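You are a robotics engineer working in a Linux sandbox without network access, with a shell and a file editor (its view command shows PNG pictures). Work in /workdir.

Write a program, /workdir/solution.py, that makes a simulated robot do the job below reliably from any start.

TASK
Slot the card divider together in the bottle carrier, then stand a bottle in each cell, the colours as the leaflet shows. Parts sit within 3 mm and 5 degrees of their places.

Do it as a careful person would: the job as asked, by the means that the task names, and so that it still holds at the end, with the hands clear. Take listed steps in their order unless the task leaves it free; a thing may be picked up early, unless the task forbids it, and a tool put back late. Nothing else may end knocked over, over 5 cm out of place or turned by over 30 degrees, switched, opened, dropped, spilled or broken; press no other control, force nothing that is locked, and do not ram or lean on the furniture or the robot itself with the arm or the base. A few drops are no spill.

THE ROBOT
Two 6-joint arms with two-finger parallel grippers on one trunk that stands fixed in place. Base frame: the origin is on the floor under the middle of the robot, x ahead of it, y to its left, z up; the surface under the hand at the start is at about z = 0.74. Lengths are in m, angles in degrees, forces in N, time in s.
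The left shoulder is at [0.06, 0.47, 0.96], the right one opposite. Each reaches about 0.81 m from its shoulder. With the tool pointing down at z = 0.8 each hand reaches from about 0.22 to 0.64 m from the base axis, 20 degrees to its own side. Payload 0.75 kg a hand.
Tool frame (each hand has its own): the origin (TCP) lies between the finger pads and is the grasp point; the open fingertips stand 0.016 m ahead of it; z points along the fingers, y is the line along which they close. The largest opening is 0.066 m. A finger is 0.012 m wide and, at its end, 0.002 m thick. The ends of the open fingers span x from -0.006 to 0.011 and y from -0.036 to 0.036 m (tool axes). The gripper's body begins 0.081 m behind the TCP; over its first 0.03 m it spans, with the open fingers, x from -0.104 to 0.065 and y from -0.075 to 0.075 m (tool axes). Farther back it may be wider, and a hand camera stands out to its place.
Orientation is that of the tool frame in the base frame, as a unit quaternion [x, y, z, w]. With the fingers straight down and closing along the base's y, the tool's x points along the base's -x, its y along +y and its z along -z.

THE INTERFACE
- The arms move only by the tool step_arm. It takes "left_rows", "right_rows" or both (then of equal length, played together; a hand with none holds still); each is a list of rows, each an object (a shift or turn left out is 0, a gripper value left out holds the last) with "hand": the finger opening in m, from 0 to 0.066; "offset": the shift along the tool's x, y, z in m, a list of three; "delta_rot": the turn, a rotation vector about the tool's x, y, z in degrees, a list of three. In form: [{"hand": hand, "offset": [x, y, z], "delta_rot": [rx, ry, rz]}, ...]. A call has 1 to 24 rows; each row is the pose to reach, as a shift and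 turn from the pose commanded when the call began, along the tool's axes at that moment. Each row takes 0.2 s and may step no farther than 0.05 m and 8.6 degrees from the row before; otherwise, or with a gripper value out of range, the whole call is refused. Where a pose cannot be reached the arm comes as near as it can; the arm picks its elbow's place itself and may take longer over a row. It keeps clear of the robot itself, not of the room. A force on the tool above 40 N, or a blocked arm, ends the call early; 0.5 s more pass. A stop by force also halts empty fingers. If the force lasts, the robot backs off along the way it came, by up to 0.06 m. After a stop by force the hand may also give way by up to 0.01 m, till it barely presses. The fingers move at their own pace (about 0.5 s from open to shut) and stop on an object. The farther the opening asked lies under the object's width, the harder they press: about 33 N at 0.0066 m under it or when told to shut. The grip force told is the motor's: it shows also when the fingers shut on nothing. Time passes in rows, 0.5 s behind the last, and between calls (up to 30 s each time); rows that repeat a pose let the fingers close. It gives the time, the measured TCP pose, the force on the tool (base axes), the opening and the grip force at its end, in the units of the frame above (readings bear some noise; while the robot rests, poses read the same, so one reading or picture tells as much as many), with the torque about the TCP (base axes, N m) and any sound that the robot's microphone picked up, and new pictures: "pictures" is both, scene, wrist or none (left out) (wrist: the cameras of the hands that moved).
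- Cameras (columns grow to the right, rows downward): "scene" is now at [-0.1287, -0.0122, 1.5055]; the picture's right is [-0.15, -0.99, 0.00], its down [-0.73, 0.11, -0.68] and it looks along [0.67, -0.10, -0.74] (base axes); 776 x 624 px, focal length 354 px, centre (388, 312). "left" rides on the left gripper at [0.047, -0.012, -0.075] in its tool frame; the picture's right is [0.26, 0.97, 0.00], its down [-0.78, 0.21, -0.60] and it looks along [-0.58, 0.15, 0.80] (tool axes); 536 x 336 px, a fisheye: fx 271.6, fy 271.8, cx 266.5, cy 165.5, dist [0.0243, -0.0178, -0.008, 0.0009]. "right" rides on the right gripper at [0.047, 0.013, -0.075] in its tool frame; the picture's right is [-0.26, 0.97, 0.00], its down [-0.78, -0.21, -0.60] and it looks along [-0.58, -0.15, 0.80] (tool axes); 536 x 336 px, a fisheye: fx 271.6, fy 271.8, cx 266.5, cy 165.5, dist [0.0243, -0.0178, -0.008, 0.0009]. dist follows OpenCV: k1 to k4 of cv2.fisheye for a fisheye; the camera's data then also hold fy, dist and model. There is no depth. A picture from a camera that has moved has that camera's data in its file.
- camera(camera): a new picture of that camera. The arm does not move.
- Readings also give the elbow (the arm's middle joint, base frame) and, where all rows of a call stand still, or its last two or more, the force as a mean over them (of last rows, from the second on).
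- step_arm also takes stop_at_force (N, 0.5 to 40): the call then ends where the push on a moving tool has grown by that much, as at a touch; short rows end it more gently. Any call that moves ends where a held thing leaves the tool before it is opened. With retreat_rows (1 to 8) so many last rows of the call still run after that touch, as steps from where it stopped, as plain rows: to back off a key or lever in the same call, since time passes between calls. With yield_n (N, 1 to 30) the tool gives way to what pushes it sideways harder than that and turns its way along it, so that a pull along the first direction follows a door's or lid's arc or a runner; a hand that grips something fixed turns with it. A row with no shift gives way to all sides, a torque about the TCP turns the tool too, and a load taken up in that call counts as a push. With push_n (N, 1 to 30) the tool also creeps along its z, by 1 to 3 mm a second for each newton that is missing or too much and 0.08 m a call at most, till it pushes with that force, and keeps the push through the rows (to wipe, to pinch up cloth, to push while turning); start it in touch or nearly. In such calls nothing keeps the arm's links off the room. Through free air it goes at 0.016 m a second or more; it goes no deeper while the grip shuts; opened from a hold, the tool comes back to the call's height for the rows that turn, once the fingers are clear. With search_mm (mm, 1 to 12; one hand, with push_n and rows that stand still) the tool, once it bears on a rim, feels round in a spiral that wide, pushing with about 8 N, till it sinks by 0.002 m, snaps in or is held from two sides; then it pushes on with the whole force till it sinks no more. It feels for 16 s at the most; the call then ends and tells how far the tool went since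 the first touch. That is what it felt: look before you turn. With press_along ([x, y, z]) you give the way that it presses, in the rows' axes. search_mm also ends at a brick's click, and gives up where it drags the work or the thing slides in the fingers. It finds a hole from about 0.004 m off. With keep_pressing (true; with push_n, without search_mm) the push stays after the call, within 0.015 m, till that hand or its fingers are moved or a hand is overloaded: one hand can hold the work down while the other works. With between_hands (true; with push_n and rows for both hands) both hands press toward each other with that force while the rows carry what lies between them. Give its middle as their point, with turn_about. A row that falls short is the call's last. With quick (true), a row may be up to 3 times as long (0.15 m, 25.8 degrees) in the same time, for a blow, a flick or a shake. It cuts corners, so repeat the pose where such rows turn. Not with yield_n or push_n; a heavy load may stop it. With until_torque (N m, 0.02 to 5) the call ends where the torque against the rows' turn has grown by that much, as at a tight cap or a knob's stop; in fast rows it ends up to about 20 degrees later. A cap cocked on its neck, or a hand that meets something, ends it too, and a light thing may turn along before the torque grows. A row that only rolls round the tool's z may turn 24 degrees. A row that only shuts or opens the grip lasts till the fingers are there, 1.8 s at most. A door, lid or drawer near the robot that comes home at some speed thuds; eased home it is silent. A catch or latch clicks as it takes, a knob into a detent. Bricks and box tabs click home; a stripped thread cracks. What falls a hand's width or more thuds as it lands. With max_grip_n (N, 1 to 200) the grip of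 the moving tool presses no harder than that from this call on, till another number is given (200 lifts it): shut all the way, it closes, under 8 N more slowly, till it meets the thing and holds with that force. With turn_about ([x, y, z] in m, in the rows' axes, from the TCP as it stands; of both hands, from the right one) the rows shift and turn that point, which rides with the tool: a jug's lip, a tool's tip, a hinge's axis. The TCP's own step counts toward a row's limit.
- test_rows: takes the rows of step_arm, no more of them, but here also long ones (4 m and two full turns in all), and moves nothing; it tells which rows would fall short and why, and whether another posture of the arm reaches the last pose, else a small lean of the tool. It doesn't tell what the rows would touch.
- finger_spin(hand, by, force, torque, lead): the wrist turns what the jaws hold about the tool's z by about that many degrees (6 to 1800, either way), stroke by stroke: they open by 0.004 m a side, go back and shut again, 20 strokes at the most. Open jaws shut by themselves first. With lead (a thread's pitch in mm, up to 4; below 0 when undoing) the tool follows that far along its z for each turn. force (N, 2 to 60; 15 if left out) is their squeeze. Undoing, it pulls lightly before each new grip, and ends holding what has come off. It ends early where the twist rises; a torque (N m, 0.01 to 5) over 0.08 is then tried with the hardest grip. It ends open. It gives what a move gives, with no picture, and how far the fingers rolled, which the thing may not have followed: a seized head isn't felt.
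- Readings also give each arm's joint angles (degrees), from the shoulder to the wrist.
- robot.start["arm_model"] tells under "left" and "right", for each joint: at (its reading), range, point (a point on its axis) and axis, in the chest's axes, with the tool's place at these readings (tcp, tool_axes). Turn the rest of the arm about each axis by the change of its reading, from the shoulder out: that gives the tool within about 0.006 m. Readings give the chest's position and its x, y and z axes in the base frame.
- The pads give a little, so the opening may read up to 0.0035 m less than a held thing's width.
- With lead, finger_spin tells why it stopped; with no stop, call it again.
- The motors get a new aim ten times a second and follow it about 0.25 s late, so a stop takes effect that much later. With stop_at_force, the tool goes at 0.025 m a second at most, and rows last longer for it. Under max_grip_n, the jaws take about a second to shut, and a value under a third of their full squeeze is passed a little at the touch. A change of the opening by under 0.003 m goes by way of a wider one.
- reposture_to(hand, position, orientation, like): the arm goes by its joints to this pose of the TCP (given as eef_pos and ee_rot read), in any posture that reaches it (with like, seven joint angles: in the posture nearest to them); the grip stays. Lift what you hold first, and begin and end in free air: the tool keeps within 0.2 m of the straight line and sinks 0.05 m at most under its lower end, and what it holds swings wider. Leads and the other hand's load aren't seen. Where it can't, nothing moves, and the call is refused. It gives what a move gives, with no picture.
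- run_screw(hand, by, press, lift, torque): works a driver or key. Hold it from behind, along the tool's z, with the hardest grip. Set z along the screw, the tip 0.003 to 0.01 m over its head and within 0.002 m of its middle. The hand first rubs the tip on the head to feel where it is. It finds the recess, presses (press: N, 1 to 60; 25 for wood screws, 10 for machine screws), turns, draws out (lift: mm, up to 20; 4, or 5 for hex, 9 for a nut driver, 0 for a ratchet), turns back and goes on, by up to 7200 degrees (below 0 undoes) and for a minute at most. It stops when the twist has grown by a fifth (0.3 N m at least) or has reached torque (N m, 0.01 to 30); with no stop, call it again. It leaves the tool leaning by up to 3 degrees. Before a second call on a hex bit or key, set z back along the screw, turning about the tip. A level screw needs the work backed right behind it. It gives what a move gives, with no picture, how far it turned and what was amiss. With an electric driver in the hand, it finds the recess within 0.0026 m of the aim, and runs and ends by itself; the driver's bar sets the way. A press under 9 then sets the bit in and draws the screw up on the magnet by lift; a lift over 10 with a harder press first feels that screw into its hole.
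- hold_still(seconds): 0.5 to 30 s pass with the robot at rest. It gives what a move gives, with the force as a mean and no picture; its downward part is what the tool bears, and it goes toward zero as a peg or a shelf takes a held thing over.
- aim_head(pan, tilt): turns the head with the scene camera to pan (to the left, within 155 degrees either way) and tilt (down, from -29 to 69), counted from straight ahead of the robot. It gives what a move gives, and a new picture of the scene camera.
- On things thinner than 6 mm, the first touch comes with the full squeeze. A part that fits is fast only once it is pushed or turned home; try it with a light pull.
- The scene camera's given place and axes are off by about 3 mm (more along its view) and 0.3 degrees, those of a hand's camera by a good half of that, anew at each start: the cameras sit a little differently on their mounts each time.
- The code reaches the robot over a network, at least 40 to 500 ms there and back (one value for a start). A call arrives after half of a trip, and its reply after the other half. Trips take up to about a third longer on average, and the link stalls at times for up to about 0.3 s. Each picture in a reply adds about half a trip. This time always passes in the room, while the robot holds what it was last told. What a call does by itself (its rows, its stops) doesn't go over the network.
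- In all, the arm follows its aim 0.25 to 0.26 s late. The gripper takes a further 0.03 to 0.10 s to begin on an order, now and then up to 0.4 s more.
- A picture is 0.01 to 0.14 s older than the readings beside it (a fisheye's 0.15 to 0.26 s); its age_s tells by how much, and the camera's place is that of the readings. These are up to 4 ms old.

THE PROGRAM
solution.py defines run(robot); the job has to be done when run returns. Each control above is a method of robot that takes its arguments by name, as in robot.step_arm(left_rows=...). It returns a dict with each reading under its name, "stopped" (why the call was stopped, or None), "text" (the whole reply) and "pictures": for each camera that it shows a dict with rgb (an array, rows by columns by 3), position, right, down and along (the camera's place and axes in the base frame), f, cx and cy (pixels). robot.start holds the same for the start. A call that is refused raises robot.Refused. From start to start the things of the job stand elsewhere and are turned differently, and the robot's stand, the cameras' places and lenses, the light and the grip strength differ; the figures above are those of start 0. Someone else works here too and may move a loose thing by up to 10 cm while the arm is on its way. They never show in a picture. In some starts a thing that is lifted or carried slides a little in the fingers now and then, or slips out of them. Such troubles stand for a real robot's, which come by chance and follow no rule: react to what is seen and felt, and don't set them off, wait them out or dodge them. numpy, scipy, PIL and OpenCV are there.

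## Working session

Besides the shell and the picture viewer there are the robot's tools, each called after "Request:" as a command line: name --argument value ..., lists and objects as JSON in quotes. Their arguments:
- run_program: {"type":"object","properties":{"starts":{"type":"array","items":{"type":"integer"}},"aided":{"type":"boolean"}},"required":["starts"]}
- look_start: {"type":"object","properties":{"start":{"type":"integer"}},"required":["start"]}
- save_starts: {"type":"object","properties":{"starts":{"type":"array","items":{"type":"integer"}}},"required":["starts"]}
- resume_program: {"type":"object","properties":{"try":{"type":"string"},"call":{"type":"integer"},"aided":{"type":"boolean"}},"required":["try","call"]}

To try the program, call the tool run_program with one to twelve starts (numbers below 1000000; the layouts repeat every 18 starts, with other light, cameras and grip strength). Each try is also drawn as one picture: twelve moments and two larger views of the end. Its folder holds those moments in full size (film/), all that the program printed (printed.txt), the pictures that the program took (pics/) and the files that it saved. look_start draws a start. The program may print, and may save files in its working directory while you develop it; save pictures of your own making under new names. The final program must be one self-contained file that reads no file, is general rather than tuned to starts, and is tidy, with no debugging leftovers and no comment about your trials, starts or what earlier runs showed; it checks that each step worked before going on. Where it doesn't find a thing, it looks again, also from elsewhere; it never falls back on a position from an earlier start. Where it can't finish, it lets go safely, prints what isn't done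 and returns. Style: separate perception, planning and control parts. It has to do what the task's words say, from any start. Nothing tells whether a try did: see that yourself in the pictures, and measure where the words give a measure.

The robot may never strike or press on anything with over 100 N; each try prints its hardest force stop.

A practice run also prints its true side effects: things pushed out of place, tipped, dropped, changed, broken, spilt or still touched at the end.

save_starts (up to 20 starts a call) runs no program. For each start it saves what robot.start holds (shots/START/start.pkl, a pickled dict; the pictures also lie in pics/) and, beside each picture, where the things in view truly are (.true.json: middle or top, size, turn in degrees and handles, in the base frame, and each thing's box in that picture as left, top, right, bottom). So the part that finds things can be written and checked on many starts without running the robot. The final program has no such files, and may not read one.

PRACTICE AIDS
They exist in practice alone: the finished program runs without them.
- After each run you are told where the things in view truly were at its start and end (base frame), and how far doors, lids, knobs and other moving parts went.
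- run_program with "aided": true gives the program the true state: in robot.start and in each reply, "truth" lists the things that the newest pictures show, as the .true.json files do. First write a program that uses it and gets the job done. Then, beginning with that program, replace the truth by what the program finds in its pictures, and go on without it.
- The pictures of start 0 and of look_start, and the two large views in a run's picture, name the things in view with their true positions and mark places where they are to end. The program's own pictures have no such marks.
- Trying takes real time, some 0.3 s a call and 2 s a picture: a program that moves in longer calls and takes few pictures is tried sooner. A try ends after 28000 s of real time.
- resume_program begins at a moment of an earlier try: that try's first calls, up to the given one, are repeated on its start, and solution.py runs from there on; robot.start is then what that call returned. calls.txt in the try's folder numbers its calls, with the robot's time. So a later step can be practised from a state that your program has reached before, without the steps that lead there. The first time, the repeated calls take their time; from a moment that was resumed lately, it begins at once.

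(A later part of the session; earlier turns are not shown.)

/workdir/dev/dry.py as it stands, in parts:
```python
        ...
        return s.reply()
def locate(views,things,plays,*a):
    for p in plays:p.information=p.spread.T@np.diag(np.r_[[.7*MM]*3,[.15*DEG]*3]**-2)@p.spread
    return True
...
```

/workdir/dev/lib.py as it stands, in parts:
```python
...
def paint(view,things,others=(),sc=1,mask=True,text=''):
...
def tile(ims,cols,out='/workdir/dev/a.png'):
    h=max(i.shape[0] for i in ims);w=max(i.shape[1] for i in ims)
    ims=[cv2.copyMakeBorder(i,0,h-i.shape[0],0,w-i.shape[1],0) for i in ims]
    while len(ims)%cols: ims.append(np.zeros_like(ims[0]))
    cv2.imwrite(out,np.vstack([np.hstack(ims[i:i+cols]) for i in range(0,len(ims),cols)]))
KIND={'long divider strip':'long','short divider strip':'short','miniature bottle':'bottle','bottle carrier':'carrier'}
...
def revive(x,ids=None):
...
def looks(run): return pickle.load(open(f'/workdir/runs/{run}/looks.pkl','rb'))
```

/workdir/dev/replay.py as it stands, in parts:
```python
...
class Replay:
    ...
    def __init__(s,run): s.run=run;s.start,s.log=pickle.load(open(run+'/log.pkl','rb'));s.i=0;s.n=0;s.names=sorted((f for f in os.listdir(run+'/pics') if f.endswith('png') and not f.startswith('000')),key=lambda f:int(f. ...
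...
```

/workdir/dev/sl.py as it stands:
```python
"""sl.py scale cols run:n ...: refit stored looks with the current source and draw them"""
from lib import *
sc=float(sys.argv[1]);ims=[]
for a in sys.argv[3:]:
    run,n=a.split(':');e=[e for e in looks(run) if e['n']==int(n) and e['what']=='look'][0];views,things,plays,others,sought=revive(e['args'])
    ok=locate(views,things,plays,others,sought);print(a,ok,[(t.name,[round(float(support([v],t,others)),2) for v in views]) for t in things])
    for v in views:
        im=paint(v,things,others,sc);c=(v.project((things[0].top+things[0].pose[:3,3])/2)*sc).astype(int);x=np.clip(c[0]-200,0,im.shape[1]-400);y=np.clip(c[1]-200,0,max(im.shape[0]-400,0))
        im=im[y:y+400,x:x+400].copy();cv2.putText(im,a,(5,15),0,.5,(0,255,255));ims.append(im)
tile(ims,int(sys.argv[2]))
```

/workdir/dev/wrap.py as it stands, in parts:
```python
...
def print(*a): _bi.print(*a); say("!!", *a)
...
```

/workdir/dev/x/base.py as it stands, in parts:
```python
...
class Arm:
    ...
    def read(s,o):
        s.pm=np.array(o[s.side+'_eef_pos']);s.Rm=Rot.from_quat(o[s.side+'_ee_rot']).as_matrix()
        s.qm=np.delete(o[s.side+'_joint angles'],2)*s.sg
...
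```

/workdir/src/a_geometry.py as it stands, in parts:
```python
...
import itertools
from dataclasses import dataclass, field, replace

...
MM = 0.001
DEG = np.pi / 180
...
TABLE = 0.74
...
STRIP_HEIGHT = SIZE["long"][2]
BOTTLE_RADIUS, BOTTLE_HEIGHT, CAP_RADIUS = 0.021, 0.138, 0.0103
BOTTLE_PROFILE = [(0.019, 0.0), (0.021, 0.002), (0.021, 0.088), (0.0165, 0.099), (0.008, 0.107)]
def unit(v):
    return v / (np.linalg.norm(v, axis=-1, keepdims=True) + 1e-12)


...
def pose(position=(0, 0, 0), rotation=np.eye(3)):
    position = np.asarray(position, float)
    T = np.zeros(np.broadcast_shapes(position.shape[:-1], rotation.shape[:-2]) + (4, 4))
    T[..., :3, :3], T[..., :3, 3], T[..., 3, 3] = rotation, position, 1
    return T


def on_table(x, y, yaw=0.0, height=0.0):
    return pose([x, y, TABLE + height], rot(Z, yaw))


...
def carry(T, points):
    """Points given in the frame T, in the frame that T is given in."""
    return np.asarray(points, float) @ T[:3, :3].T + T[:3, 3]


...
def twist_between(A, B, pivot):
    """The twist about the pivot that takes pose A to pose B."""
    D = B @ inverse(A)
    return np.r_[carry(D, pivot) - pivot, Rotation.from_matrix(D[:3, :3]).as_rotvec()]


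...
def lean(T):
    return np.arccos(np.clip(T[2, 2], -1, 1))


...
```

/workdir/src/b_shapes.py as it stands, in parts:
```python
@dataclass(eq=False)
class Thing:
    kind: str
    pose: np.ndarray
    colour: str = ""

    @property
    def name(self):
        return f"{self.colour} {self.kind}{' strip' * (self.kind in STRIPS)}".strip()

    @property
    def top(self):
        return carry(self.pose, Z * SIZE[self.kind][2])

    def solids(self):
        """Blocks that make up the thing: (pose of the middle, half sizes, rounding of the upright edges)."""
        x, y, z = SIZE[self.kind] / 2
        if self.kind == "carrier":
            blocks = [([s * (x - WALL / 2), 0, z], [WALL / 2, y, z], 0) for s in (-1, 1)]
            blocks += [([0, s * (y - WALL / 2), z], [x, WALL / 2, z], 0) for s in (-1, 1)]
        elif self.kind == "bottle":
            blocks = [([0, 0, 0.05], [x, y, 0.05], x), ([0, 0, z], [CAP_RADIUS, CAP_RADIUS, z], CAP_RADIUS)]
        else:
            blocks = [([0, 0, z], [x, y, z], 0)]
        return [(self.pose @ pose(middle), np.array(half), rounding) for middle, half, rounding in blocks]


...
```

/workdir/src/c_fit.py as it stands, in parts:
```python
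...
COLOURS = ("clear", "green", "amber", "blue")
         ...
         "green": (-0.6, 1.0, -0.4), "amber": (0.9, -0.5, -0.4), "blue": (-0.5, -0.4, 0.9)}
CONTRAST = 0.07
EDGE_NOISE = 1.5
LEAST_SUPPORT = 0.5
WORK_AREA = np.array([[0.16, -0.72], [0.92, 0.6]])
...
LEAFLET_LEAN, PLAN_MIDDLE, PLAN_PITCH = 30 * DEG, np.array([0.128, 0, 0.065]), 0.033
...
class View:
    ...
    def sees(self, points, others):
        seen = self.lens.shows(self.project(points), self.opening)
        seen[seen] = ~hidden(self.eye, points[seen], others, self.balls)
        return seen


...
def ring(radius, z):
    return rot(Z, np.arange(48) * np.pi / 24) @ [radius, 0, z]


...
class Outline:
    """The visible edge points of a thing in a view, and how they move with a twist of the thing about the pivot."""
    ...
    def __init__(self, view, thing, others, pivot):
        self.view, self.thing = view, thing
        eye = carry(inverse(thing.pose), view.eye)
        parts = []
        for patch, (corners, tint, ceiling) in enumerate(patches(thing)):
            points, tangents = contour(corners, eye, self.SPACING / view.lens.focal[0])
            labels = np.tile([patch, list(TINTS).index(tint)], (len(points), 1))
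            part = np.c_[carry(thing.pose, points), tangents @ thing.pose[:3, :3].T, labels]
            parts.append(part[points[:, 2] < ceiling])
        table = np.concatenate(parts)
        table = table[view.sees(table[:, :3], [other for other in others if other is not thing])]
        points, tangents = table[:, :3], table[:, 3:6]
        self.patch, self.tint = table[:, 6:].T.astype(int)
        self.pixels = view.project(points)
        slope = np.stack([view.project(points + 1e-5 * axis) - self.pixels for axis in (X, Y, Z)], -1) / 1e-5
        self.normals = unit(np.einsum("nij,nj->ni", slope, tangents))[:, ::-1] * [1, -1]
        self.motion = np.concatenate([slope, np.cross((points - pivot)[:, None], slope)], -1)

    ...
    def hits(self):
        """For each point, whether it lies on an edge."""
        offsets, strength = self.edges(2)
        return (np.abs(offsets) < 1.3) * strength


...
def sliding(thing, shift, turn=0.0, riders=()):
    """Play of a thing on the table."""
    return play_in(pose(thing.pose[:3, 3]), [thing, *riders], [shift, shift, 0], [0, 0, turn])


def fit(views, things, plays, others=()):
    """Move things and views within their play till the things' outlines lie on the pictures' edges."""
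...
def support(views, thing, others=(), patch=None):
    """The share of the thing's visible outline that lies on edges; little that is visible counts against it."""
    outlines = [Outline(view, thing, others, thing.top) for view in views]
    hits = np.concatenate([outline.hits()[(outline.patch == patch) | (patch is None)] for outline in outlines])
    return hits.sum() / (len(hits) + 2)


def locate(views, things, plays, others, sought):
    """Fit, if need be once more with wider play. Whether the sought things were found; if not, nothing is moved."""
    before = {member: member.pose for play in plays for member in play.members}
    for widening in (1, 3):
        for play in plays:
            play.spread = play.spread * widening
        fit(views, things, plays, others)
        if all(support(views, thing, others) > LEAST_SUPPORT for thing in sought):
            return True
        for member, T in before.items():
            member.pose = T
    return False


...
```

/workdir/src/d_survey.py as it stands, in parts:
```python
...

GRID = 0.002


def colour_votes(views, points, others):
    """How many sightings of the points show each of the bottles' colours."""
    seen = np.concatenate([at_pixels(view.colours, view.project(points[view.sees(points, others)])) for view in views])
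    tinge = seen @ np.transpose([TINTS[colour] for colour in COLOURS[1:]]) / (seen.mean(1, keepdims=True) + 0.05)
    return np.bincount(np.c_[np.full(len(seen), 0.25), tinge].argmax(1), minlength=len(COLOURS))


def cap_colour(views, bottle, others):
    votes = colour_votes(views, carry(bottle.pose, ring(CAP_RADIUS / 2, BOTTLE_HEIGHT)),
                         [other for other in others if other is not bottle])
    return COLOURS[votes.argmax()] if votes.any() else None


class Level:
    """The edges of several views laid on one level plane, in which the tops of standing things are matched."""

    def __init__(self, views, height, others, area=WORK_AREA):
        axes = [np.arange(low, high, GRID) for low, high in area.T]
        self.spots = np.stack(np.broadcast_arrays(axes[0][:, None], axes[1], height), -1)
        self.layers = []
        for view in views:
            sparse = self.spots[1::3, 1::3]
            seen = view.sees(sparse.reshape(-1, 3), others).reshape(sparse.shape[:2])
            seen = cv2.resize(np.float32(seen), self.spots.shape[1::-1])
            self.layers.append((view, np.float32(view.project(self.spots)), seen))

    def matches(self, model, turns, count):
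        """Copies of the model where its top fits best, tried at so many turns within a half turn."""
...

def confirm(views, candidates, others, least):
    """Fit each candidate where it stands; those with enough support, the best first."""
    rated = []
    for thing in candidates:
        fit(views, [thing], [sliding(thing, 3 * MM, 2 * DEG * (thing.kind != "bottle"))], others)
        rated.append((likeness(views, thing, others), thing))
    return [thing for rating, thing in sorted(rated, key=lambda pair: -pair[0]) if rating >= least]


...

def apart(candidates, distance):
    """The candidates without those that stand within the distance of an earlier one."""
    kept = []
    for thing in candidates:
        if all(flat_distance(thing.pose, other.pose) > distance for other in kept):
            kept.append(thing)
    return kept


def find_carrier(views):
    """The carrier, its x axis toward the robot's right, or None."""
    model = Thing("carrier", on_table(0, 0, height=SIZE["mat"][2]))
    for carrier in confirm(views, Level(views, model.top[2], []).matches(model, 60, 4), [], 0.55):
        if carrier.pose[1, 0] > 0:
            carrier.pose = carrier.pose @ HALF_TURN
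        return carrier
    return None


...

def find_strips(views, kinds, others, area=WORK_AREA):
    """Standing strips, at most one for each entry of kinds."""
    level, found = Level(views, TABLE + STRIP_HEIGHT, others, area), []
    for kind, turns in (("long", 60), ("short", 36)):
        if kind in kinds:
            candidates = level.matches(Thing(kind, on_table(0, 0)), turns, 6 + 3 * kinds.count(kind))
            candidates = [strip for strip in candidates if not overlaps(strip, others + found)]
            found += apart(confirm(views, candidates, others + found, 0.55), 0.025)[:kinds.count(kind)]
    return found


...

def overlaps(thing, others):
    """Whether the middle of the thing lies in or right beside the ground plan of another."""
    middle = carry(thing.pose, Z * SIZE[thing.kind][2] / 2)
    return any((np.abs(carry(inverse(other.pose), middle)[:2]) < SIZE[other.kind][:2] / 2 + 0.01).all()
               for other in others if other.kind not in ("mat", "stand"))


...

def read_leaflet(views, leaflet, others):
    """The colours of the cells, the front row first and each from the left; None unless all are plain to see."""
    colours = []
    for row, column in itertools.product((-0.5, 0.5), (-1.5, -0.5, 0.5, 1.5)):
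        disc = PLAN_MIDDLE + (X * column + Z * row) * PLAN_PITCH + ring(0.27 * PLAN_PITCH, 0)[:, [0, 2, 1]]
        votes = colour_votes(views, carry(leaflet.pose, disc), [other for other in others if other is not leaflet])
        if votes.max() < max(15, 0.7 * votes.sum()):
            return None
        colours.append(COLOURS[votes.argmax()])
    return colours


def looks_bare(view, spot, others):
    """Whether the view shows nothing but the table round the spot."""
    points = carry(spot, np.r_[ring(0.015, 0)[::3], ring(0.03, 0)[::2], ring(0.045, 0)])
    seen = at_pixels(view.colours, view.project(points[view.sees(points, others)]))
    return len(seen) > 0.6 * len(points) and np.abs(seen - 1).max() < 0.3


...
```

View /workdir/runs/009_start13/film.png

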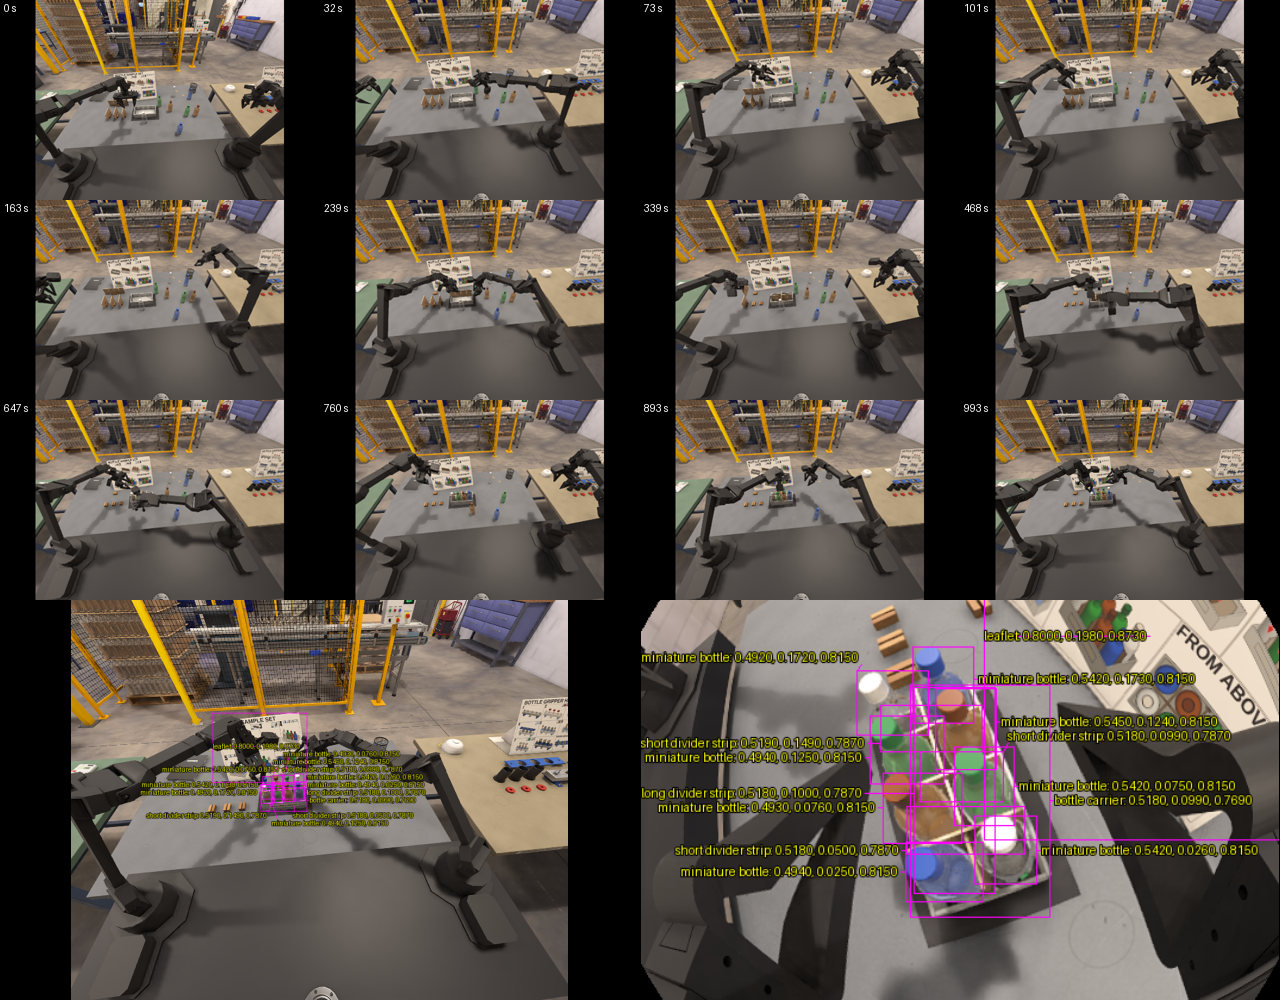

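```bash
cd /workdir && sed -i 's/0.021, 0.138, 0.0103/0.021, 0.138, 0.010/' src/a_geometry.py && cat > dev/s2.py <<'E'
from lib import *
for run in sys.argv[1:]:
  for e in looks(run):
    if e['what']!='look':continue
    if not any(t['kind']=='bottle' for t in e['args'][1]):continue
    views,things,plays,others,sought=revive(e['args']);b=things[0]
    fit(views,things,plays,others)
    o=[]
    for v in views:
        O=Outline(v,b,others,b.top);h=O.hits();el=np.arcsin(unit(v.eye-carry(b.pose,.05*Z))[2])/DEG
        o.append('el%2.0f cap %2.0f/%2d body %3.0f/%3d'%(el,h[O.patch==0].sum(),(O.patch==0).sum(),h[O.patch==1].sum(),(O.patch==1).sum()))
    print(e['n'],'%-5s'%b.colour,'z%3.0f'%((b.pose[2,3]-TABLE)/MM),'lean %.1f'%(lean(b.pose)/DEG),' | '.join(o))
E
cd dev && python3 s2.py 009_start13 009_start2
```

```text
252 green z  0 lean 0.0 el84 cap 15/17 body  21/ 31
255 green z  0 lean 0.0 el85 cap 24/36 body  49/ 50
264 green z 29 lean 0.4 el84 cap 17/20 body  15/ 24
273 green z  0 lean 0.0 el88 cap  8/17 body  31/ 31
276 green z  0 lean 0.0 el86 cap  8/36 body  50/ 50
287 green z108 lean 0.6 el85 cap 10/24 body  22/ 23 | el10 cap  0/ 0 body  37/ 61
293 green z 98 lean 0.5 el86 cap 11/23 body  23/ 23 | el12 cap  0/ 2 body  44/ 61
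303 green z  6 lean 0.3 el88 cap 13/24 body  39/ 39 | el30 cap  8/10 body  11/ 11
307 amber z  0 lean 0.0 el85 cap  8/17 body  27/ 31
310 amber z  0 lean 0.0 el82 cap 29/35 body  36/ 54
320 amber z103 lean 1.0 el80 cap 15/20 body  12/ 24 | el 8 cap  0/ 0 body  59/ 78
331 amber z  6 lean 0.4 el84 cap 21/23 body  21/ 39 | el31 cap 10/13 body  10/ 12
337 clear z  0 lean 0.0 el88 cap 17/17 body  25/ 30
340 clear z  0 lean 0.0 el86 cap 36/37 body  24/ 54
350 clear z112 lean 3.2 el86 cap 20/24 body   8/ 23 | el 9 cap  0/ 0 body  22/ 62
360 clear z109 lean 2.9 el86 cap 22/24 body   6/ 24 | el10 cap  0/ 0 body  28/ 62
366 clear z101 lean 1.6 el84 cap 21/24 body   3/ 23 | el11 cap  3/ 5 body  33/ 62
377 clear z  5 lean 2.0 el87 cap 12/24 body  17/ 39 | el30 cap  6/10 body   7/ 17
381 blue  z  0 lean 0.0 el87 cap 16/16 body  29/ 29
384 blue  z  0 lean 0.0 el87 cap 24/36 body  40/ 43
393 blue  z110 lean 0.2 el86 cap 17/22 body  22/ 22 | el10 cap  0/ 1 body  43/ 61
399 blue  z100 lean 0.3 el86 cap 16/22 body  21/ 21 | el12 cap  2/ 4 body  46/ 62
411 blue  z  6 lean 0.5 el87 cap 22/23 body  38/ 38 | el30 cap  6/10 body  16/ 17
415 amber z  0 lean 0.0 el88 cap  7/17 body  30/ 30
418 amber z  0 lean 0.0 el86 cap 10/36 body  47/ 48
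427 amber z 31 lean 1.0 el85 cap 11/22 body  22/ 23
437 amber z  0 lean 0.0 el88 cap  6/17 body  30/ 30
440 amber z  0 lean 0.0 el86 cap 23/37 body  49/ 50
450 amber z115 lean 0.6 el85 cap 12/26 body  20/ 29 | el24 cap  2/ 3 body  41/ 51
462 amber z  6 lean 0.5 el86 cap  7/23 body  25/ 39 | el40 cap  7/10 body   9/ 10
466 green z  0 lean 0.0 el88 cap  8/17 body  30/ 30
469 green z  0 lean 0.0 el86 cap 10/35 body  50/ 50
476 green z 30 lean 0.4 el85 cap  5/26 body  22/ 25
484 green z  0 lean 0.0 el88 cap  5/17 body  30/ 30
487 green z  0 lean 0.0 el86 cap 16/37 body  50/ 50
497 green z109 lean 0.3 el86 cap 11/24 body  21/ 23 | el14 cap  0/ 4 body  39/ 52
509 green z  6 lean 0.4 el86 cap  3/23 body  39/ 39 | el31 cap  6/10 body  11/ 12
513 blue  z  0 lean 0.0 el85 cap 10/17 body  26/ 31
516 blue  z  0 lean 0.0 el85 cap 36/36 body  45/ 53
526 blue  z109 lean 0.4 el84 cap 25/25 body  17/ 27 | el24 cap  7/ 9 body  28/ 41
537 blue  z  6 lean 0.5 el85 cap 14/23 body  38/ 38 | el39 cap 10/10 body   0/  0
541 clear z  0 lean 0.0 el81 cap 17/17 body  17/ 33
544 clear z  0 lean 0.0 el80 cap 35/36 body  29/ 56
553 clear z104 lean 0.6 el78 cap 16/20 body   4/ 21 | el37 cap  8/ 8 body  35/ 47
565 clear z  6 lean 0.8 el81 cap 21/23 body  10/ 39 | el50 cap 10/11 body   3/  7
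97 amber z  0 lean 0.0 el88 cap  2/17 body  30/ 30
100 amber z  0 lean 0.0 el86 cap 18/37 body  50/ 50
108 amber z 30 lean 0.8 el85 cap  7/24 body  23/ 25
270 green z  0 lean 0.0 el88 cap  6/17 body  30/ 30
273 green z  0 lean 0.0 el86 cap 16/37 body  52/ 52
284 green z111 lean 0.8 el85 cap 11/23 body  21/ 24 | el10 cap  0/ 0 body  60/ 65
288 green z 98 lean 0.7 el86 cap 11/22 body  22/ 24 | el13 cap  1/ 3 body  60/ 65
300 green z  6 lean 0.2 el88 cap 12/24 body  40/ 40 | el32 cap 11/11 body  13/ 13
304 amber z  0 lean 0.0 el88 cap  1/17 body  30/ 30
307 amber z  0 lean 0.0 el86 cap  0/37 body  48/ 48
316 amber z110 lean 0.5 el85 cap  9/24 body  23/ 24 | el 6 cap  0/ 0 body  51/ 78
328 amber z  6 lean 1.1 el87 cap  4/24 body  29/ 39 | el32 cap  8/13 body   6/ 17
331 clear z  0 lean 0.0 el87 cap 16/17 body  16/ 30
334 clear z  0 lean 0.0 el86 cap 35/35 body  21/ 46
343 clear z108 lean 5.4 el85 cap 21/22 body   6/ 22 | el 7 cap  0/ 0 body  32/ 75
353 clear z108 lean 5.2 el85 cap 21/22 body   6/ 22 | el 6 cap  0/ 0 body  28/ 75
```

```bash
cd /workdir && python3 - <<'E'
import re
def sub(f,a,b,n=1):
    s=open(f).read();assert s.count(a)>=1,(f,a);open(f,'w').write(s.replace(a,b,n))
open('dev/ed.py','w').write('''def sub(f,a,b):
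    import glob;f=glob.glob('/workdir/src/'+f+'*.py')[0] if len(f)==1 else f
    s=open(f).read();assert s.count(a)==1,(f,s.count(a),a);open(f,'w').write(s.replace(a,b))
def block(f,a,z,b):
    """replace from the start of a up to (not including) z"""
    import glob;f=glob.glob('/workdir/src/'+f+'*.py')[0] if len(f)==1 else f
    s=open(f).read();assert s.count(a)==1,(f,s.count(a),a);i=s.index(a);j=s.index(z,i+1) if z else len(s);open(f,'w').write(s[:i]+b+s[j:])
''')
sub('src/b_shapes.py','XXXX' if 0 else 'CONTRAST = 0.07' if 'CONTRAST = 0.07' in open('src/b_shapes.py').read() else 'class Thing:', 'class Thing:') if 0 else None
E
cd dev && python3 - <<'E'
from ed import *
sub('c','''            parts.append(part[points[:, 2] < ceiling])
        table = np.concatenate(parts)
''','''            parts.append(part[points[:, 2] < ceiling])
        # From above, clear glass shows no outline of its own.
        table = np.concatenate(parts[:1] if thing.colour == "clear" and unit(eye)[2] > 0.9 else parts)
''')
E
python3 sl.py 1.5 4 009_start13:350 009_start13:366 009_start2:343 009_start13:553; python3 s2.py 009_start13 009_start2 | grep clear
```

```text
009_start13:350 True [('clear bottle', [0.8, 0.48]), ('carrier', [0.96, 0.98]), ('mat', [0.97, 0.89])]
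009_start13:366 True [('clear bottle', [0.81, 0.5]), ('carrier', [0.97, 0.98]), ('mat', [0.97, 0.9])]
009_start2:343 True [('clear bottle', [0.88, 0.4]), ('carrier', [0.98, 0.98]), ('mat', [0.97, 0.98])]
009_start13:553 True [('clear bottle', [0.91, 0.82]), ('carrier', [0.96, 0.97]), ('mat', [0.94, 0.97])]
337 clear z  0 lean 0.0 el88 cap 17/17 body   0/  0
340 clear z  0 lean 0.0 el86 cap 37/37 body   0/  0
350 clear z112 lean 0.6 el86 cap 22/25 body   0/  0 | el 9 cap  0/ 0 body  31/ 62
360 clear z109 lean 1.3 el86 cap 23/24 body   0/  0 | el10 cap  0/ 0 body  32/ 62
366 clear z101 lean 1.7 el84 cap 21/24 body   0/  0 | el11 cap  3/ 5 body  32/ 62
377 clear z  6 lean 0.9 el86 cap 24/24 body   0/  0 | el30 cap 11/11 body   6/ 15
541 clear z  0 lean 0.0 el81 cap 17/17 body   0/  0
544 clear z  0 lean 0.0 el80 cap 36/36 body   0/  0
553 clear z104 lean 0.8 el78 cap 21/21 body   0/  0 | el37 cap  7/ 7 body  39/ 47
565 clear z  6 lean 0.7 el81 cap 21/23 body   0/  0 | el50 cap 10/11 body   4/  8
331 clear z  0 lean 0.0 el88 cap 17/17 body   0/  0
334 clear z  0 lean 0.0 el86 cap 35/35 body   0/  0
343 clear z108 lean 5.6 el85 cap 21/22 body   0/  0 | el 7 cap  0/ 0 body  31/ 75
353 clear z108 lean 5.4 el85 cap 21/22 body   0/  0 | el 6 cap  0/ 0 body  29/ 75
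```

View /workdir/dev/a.png

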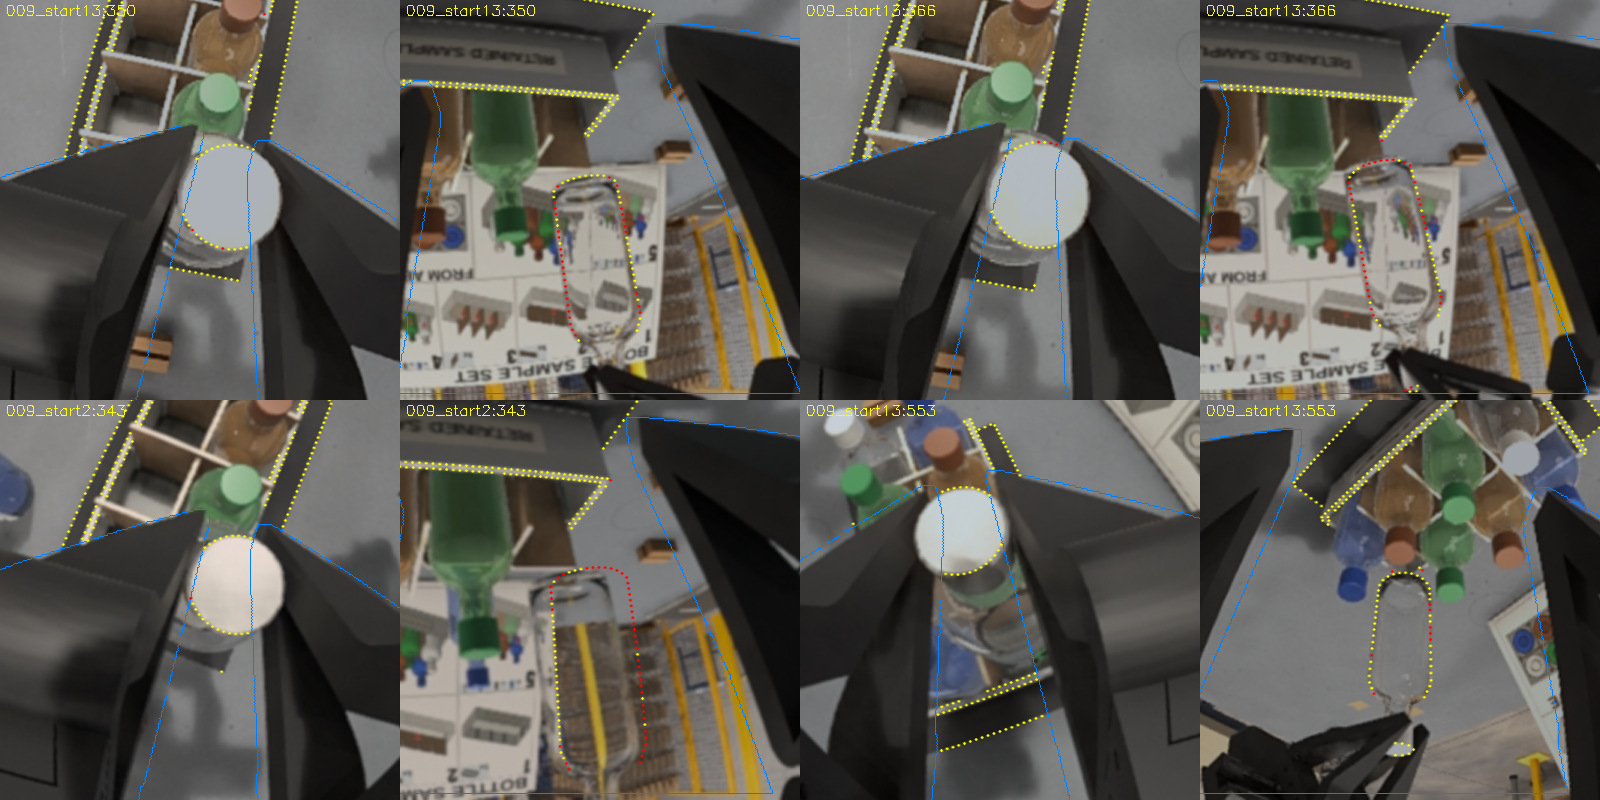

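```bash
cd /workdir/dev && python3 - <<'E'
from ed import *
sub('a','from dataclasses import dataclass, field, replace','from dataclasses import dataclass, replace')
# ---- locate
sub('c','''def locate(views''','''def is_there(views, thing, others):
    """Whether the views show the thing where its pose says; of a bottle, the cap or the glass will do."""
    return any(support(views, thing, others, patch) > LEAST_SUPPORT
               for patch in ((0, 1) if thing.kind == "bottle" else (None,)))


def locate(views''')
sub('c','all(support(views, thing, others) > LEAST_SUPPORT for thing in sought)','all(is_there(views, thing, others) for thing in sought)')
# ---- survey
block('d','def confirm(','def apart(','''def nearest_views(views, spot, others, count=4):
    """The views that show the spot, as far as they are among the nearest."""
    showing = [view for view in views if view.sees(spot[None], others)[0]]
    return sorted(showing, key=lambda view: np.linalg.norm(view.eye - spot))[:count]


def confirm(views, candidates, others):
    """Fit each candidate where it stands; those that the views bear out, the best first."""
    rated = []
    for thing in candidates:
        near = nearest_views(views, thing.top, others)
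        if near:
            fit(near, [thing], [sliding(thing, 3 * MM, 2 * DEG * (thing.kind != "bottle"))], others)
            rated.append((likeness(near, thing, others), thing))
    return [thing for rating, thing in sorted(rated, key=lambda pair: -pair[0]) if rating >= LEAST_LIKENESS]


def likeness(views, thing, others):
    """How well the views agree that the thing is where its pose says, from 0 to 1."""
    if thing.kind == "bottle" and cap_colour(views, thing, others) != thing.colour:
        return 0.0
    top_share = 0.5 if thing.kind != "bottle" else 0.9 if thing.colour == "clear" else 0.35
    return np.dot([top_share, 1 - top_share], [support(views, thing, others, patch) for patch in (0, 1)])


''')
sub('d','GRID = 0.002\n','GRID = 0.002\nLEAST_LIKENESS = 0.55\n')
sub('d','.matches(model, 60, 4), [], 0.55)','.matches(model, 60, 4), [])')
block('d','def find_strips(','def overlaps(','''def find_strips(views, others):
    """Strips that stand on the table, of each kind the likeliest first."""
    level, found = Level(views, TABLE + STRIP_HEIGHT, others), []
    for kind, turns, count in (("long", 60, 8), ("short", 36, 15)):
        candidates = level.matches(Thing(kind, on_table(0, 0)), turns, count)
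        candidates = [strip for strip in candidates if not overlaps(strip, others + found)]
        found += apart(confirm(views, candidates, others + found), 0.025)
    return found


def find_bottles(views, others):
    """Bottles that stand on the table, of each colour the likeliest first."""
    level, found = Level(views, TABLE + BOTTLE_HEIGHT, others), []
    for colour in reversed(COLOURS):
        candidates = level.matches(Thing("bottle", on_table(0, 0), colour), 1, 10)
        candidates = [bottle for bottle in candidates if not overlaps(bottle, others + found)]
        found += apart(confirm(views, candidates, others + found), 0.04)
    return found


''')
sub('d','''    def __init__(self, views, height, others, area=WORK_AREA):
        axes = [np.arange(low, high, GRID) for low, high in area.T]''','''    def __init__(self, views, height, others):
        axes = [np.arange(low, high, GRID) for low, high in WORK_AREA.T]''')
block('d','def read_leaflet(','def looks_bare(','''def read_leaflet(views, leaflet, others):
    """The colours of the cells, the front row first and each from the left; None unless all are plain to see."""
    views, colours = nearest_views(views, carry(leaflet.pose, PLAN_MIDDLE), others), []
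    if not views or not locate(views, [leaflet], [sliding(leaflet, 5 * MM, DEG)], others, [leaflet]):
        return None
    for row, column in itertools.product((-0.5, 0.5), (-1.5, -0.5, 0.5, 1.5)):
        disc = PLAN_MIDDLE + (X * column + Z * row) * PLAN_PITCH + ring(0.27 * PLAN_PITCH, 0)[:, [0, 2, 1]]
        votes = colour_votes(views, carry(leaflet.pose, disc), others)
        if votes.max() < max(40, 0.7 * votes.sum()):
            return None
        colours.append(COLOURS[votes.argmax()])
    return colours


''')
E
cat > s1.py <<'E'
from lib import *
ims=[]
for run in sys.argv[1:]:
  for e in [e for e in looks(run) if e['what']=='parts']:
    views,things,scene=revive(e['args']);t0=time.time();L=[t for t in things if t.kind=='leaflet'][0]
    S=find_strips(views,things);B=find_bottles(views,things+S);A=things+S+B;T0=L.pose
    car=[t for t in things if t.kind=='carrier'][0];tc=[t for t in e['truth'] if t['name']=='bottle carrier'];off=car.pose[:2,3]-tc[-1]['centre'][:2] if tc else 0
    def err(t):return min([np.linalg.norm(t.pose[:2,3]-off-x['centre'][:2]) for x in e['truth'] if KIND.get(x['name'])==t.kind] or [0])/MM
    print(run,e['n'],len(views),'%.0fs'%(time.time()-t0),' '.join('%s %.2f(%.0f)'%((t.colour or t.kind)[:2],likeness(nearest_views(views,t.top,[a for a in A if a is not t]),t,A),err(t)) for t in S+B))
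    O=[a for a in A if a is not L];c=read_leaflet(views,L,O);near=nearest_views(views,carry(L.pose,PLAN_MIDDLE),O);print('  ',c and ''.join(x[0] for x in c),twist_between(T0,L.pose,T0[:3,3])/U,[round(support(near,L,O,p),2) for p in(0,1)])
    ims+=[cv2.resize(paint(v,[L],O),None,fx=.75,fy=.75) for v in near]
tile(ims[:12],4)
E
python3 s1.py 009_start13 009_start2 009_start6
```

```text
009_start13 61 17 8s lo 0.77(2) sh 0.85(1) sh 0.83(1) sh 0.73(1) bl 0.74(1) bl 0.67(0) am 0.84(1) am 0.69(2) gr 0.78(1) gr 0.62(2) cl 0.86(2) cl 0.86(1)
   cgabbagc [ 4.51 -0.11 -0.    0.   -0.    0.33] [np.float32(0.91), np.float32(0.69)]
009_start13 88 7 6s lo 0.95(1) sh 0.87(1) sh 0.86(0) sh 0.87(0) bl 0.78(2) bl 0.62(1) am 0.76(1) am 0.74(1) gr 0.69(0) gr 0.65(1) cl 0.87(1) cl 0.83(2) cl 0.57(125)
   cgabbagc [ 5.14 -0.86  0.   -0.   -0.    0.31] [np.float32(0.89), np.float32(0.66)]
009_start2 60 17 8s lo 0.81(1) sh 0.82(1) sh 0.74(1) sh 0.72(1) bl 0.79(1) bl 0.71(1) am 0.75(1) am 0.65(0) gr 0.75(1) gr 0.73(2) cl 0.86(1) cl 0.79(0) cl 0.60(96)
   cgabbagc [-0.25 -0.85  0.   -0.    0.    0.4 ] [np.float32(0.93), np.float32(0.7)]
009_start6 60 17 8s lo 0.77(0) sh 0.79(1) sh 0.77(1) sh 0.83(1) bl 0.76(1) bl 0.71(1) am 0.73(1) am 0.74(1) gr 0.76(1) gr 0.74(1) cl 0.91(1) cl 0.86(0)
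   cgabbagc [-1.52  1.29  0.   -0.    0.   -0.02] [np.float32(0.64), np.float32(0.72)]
```

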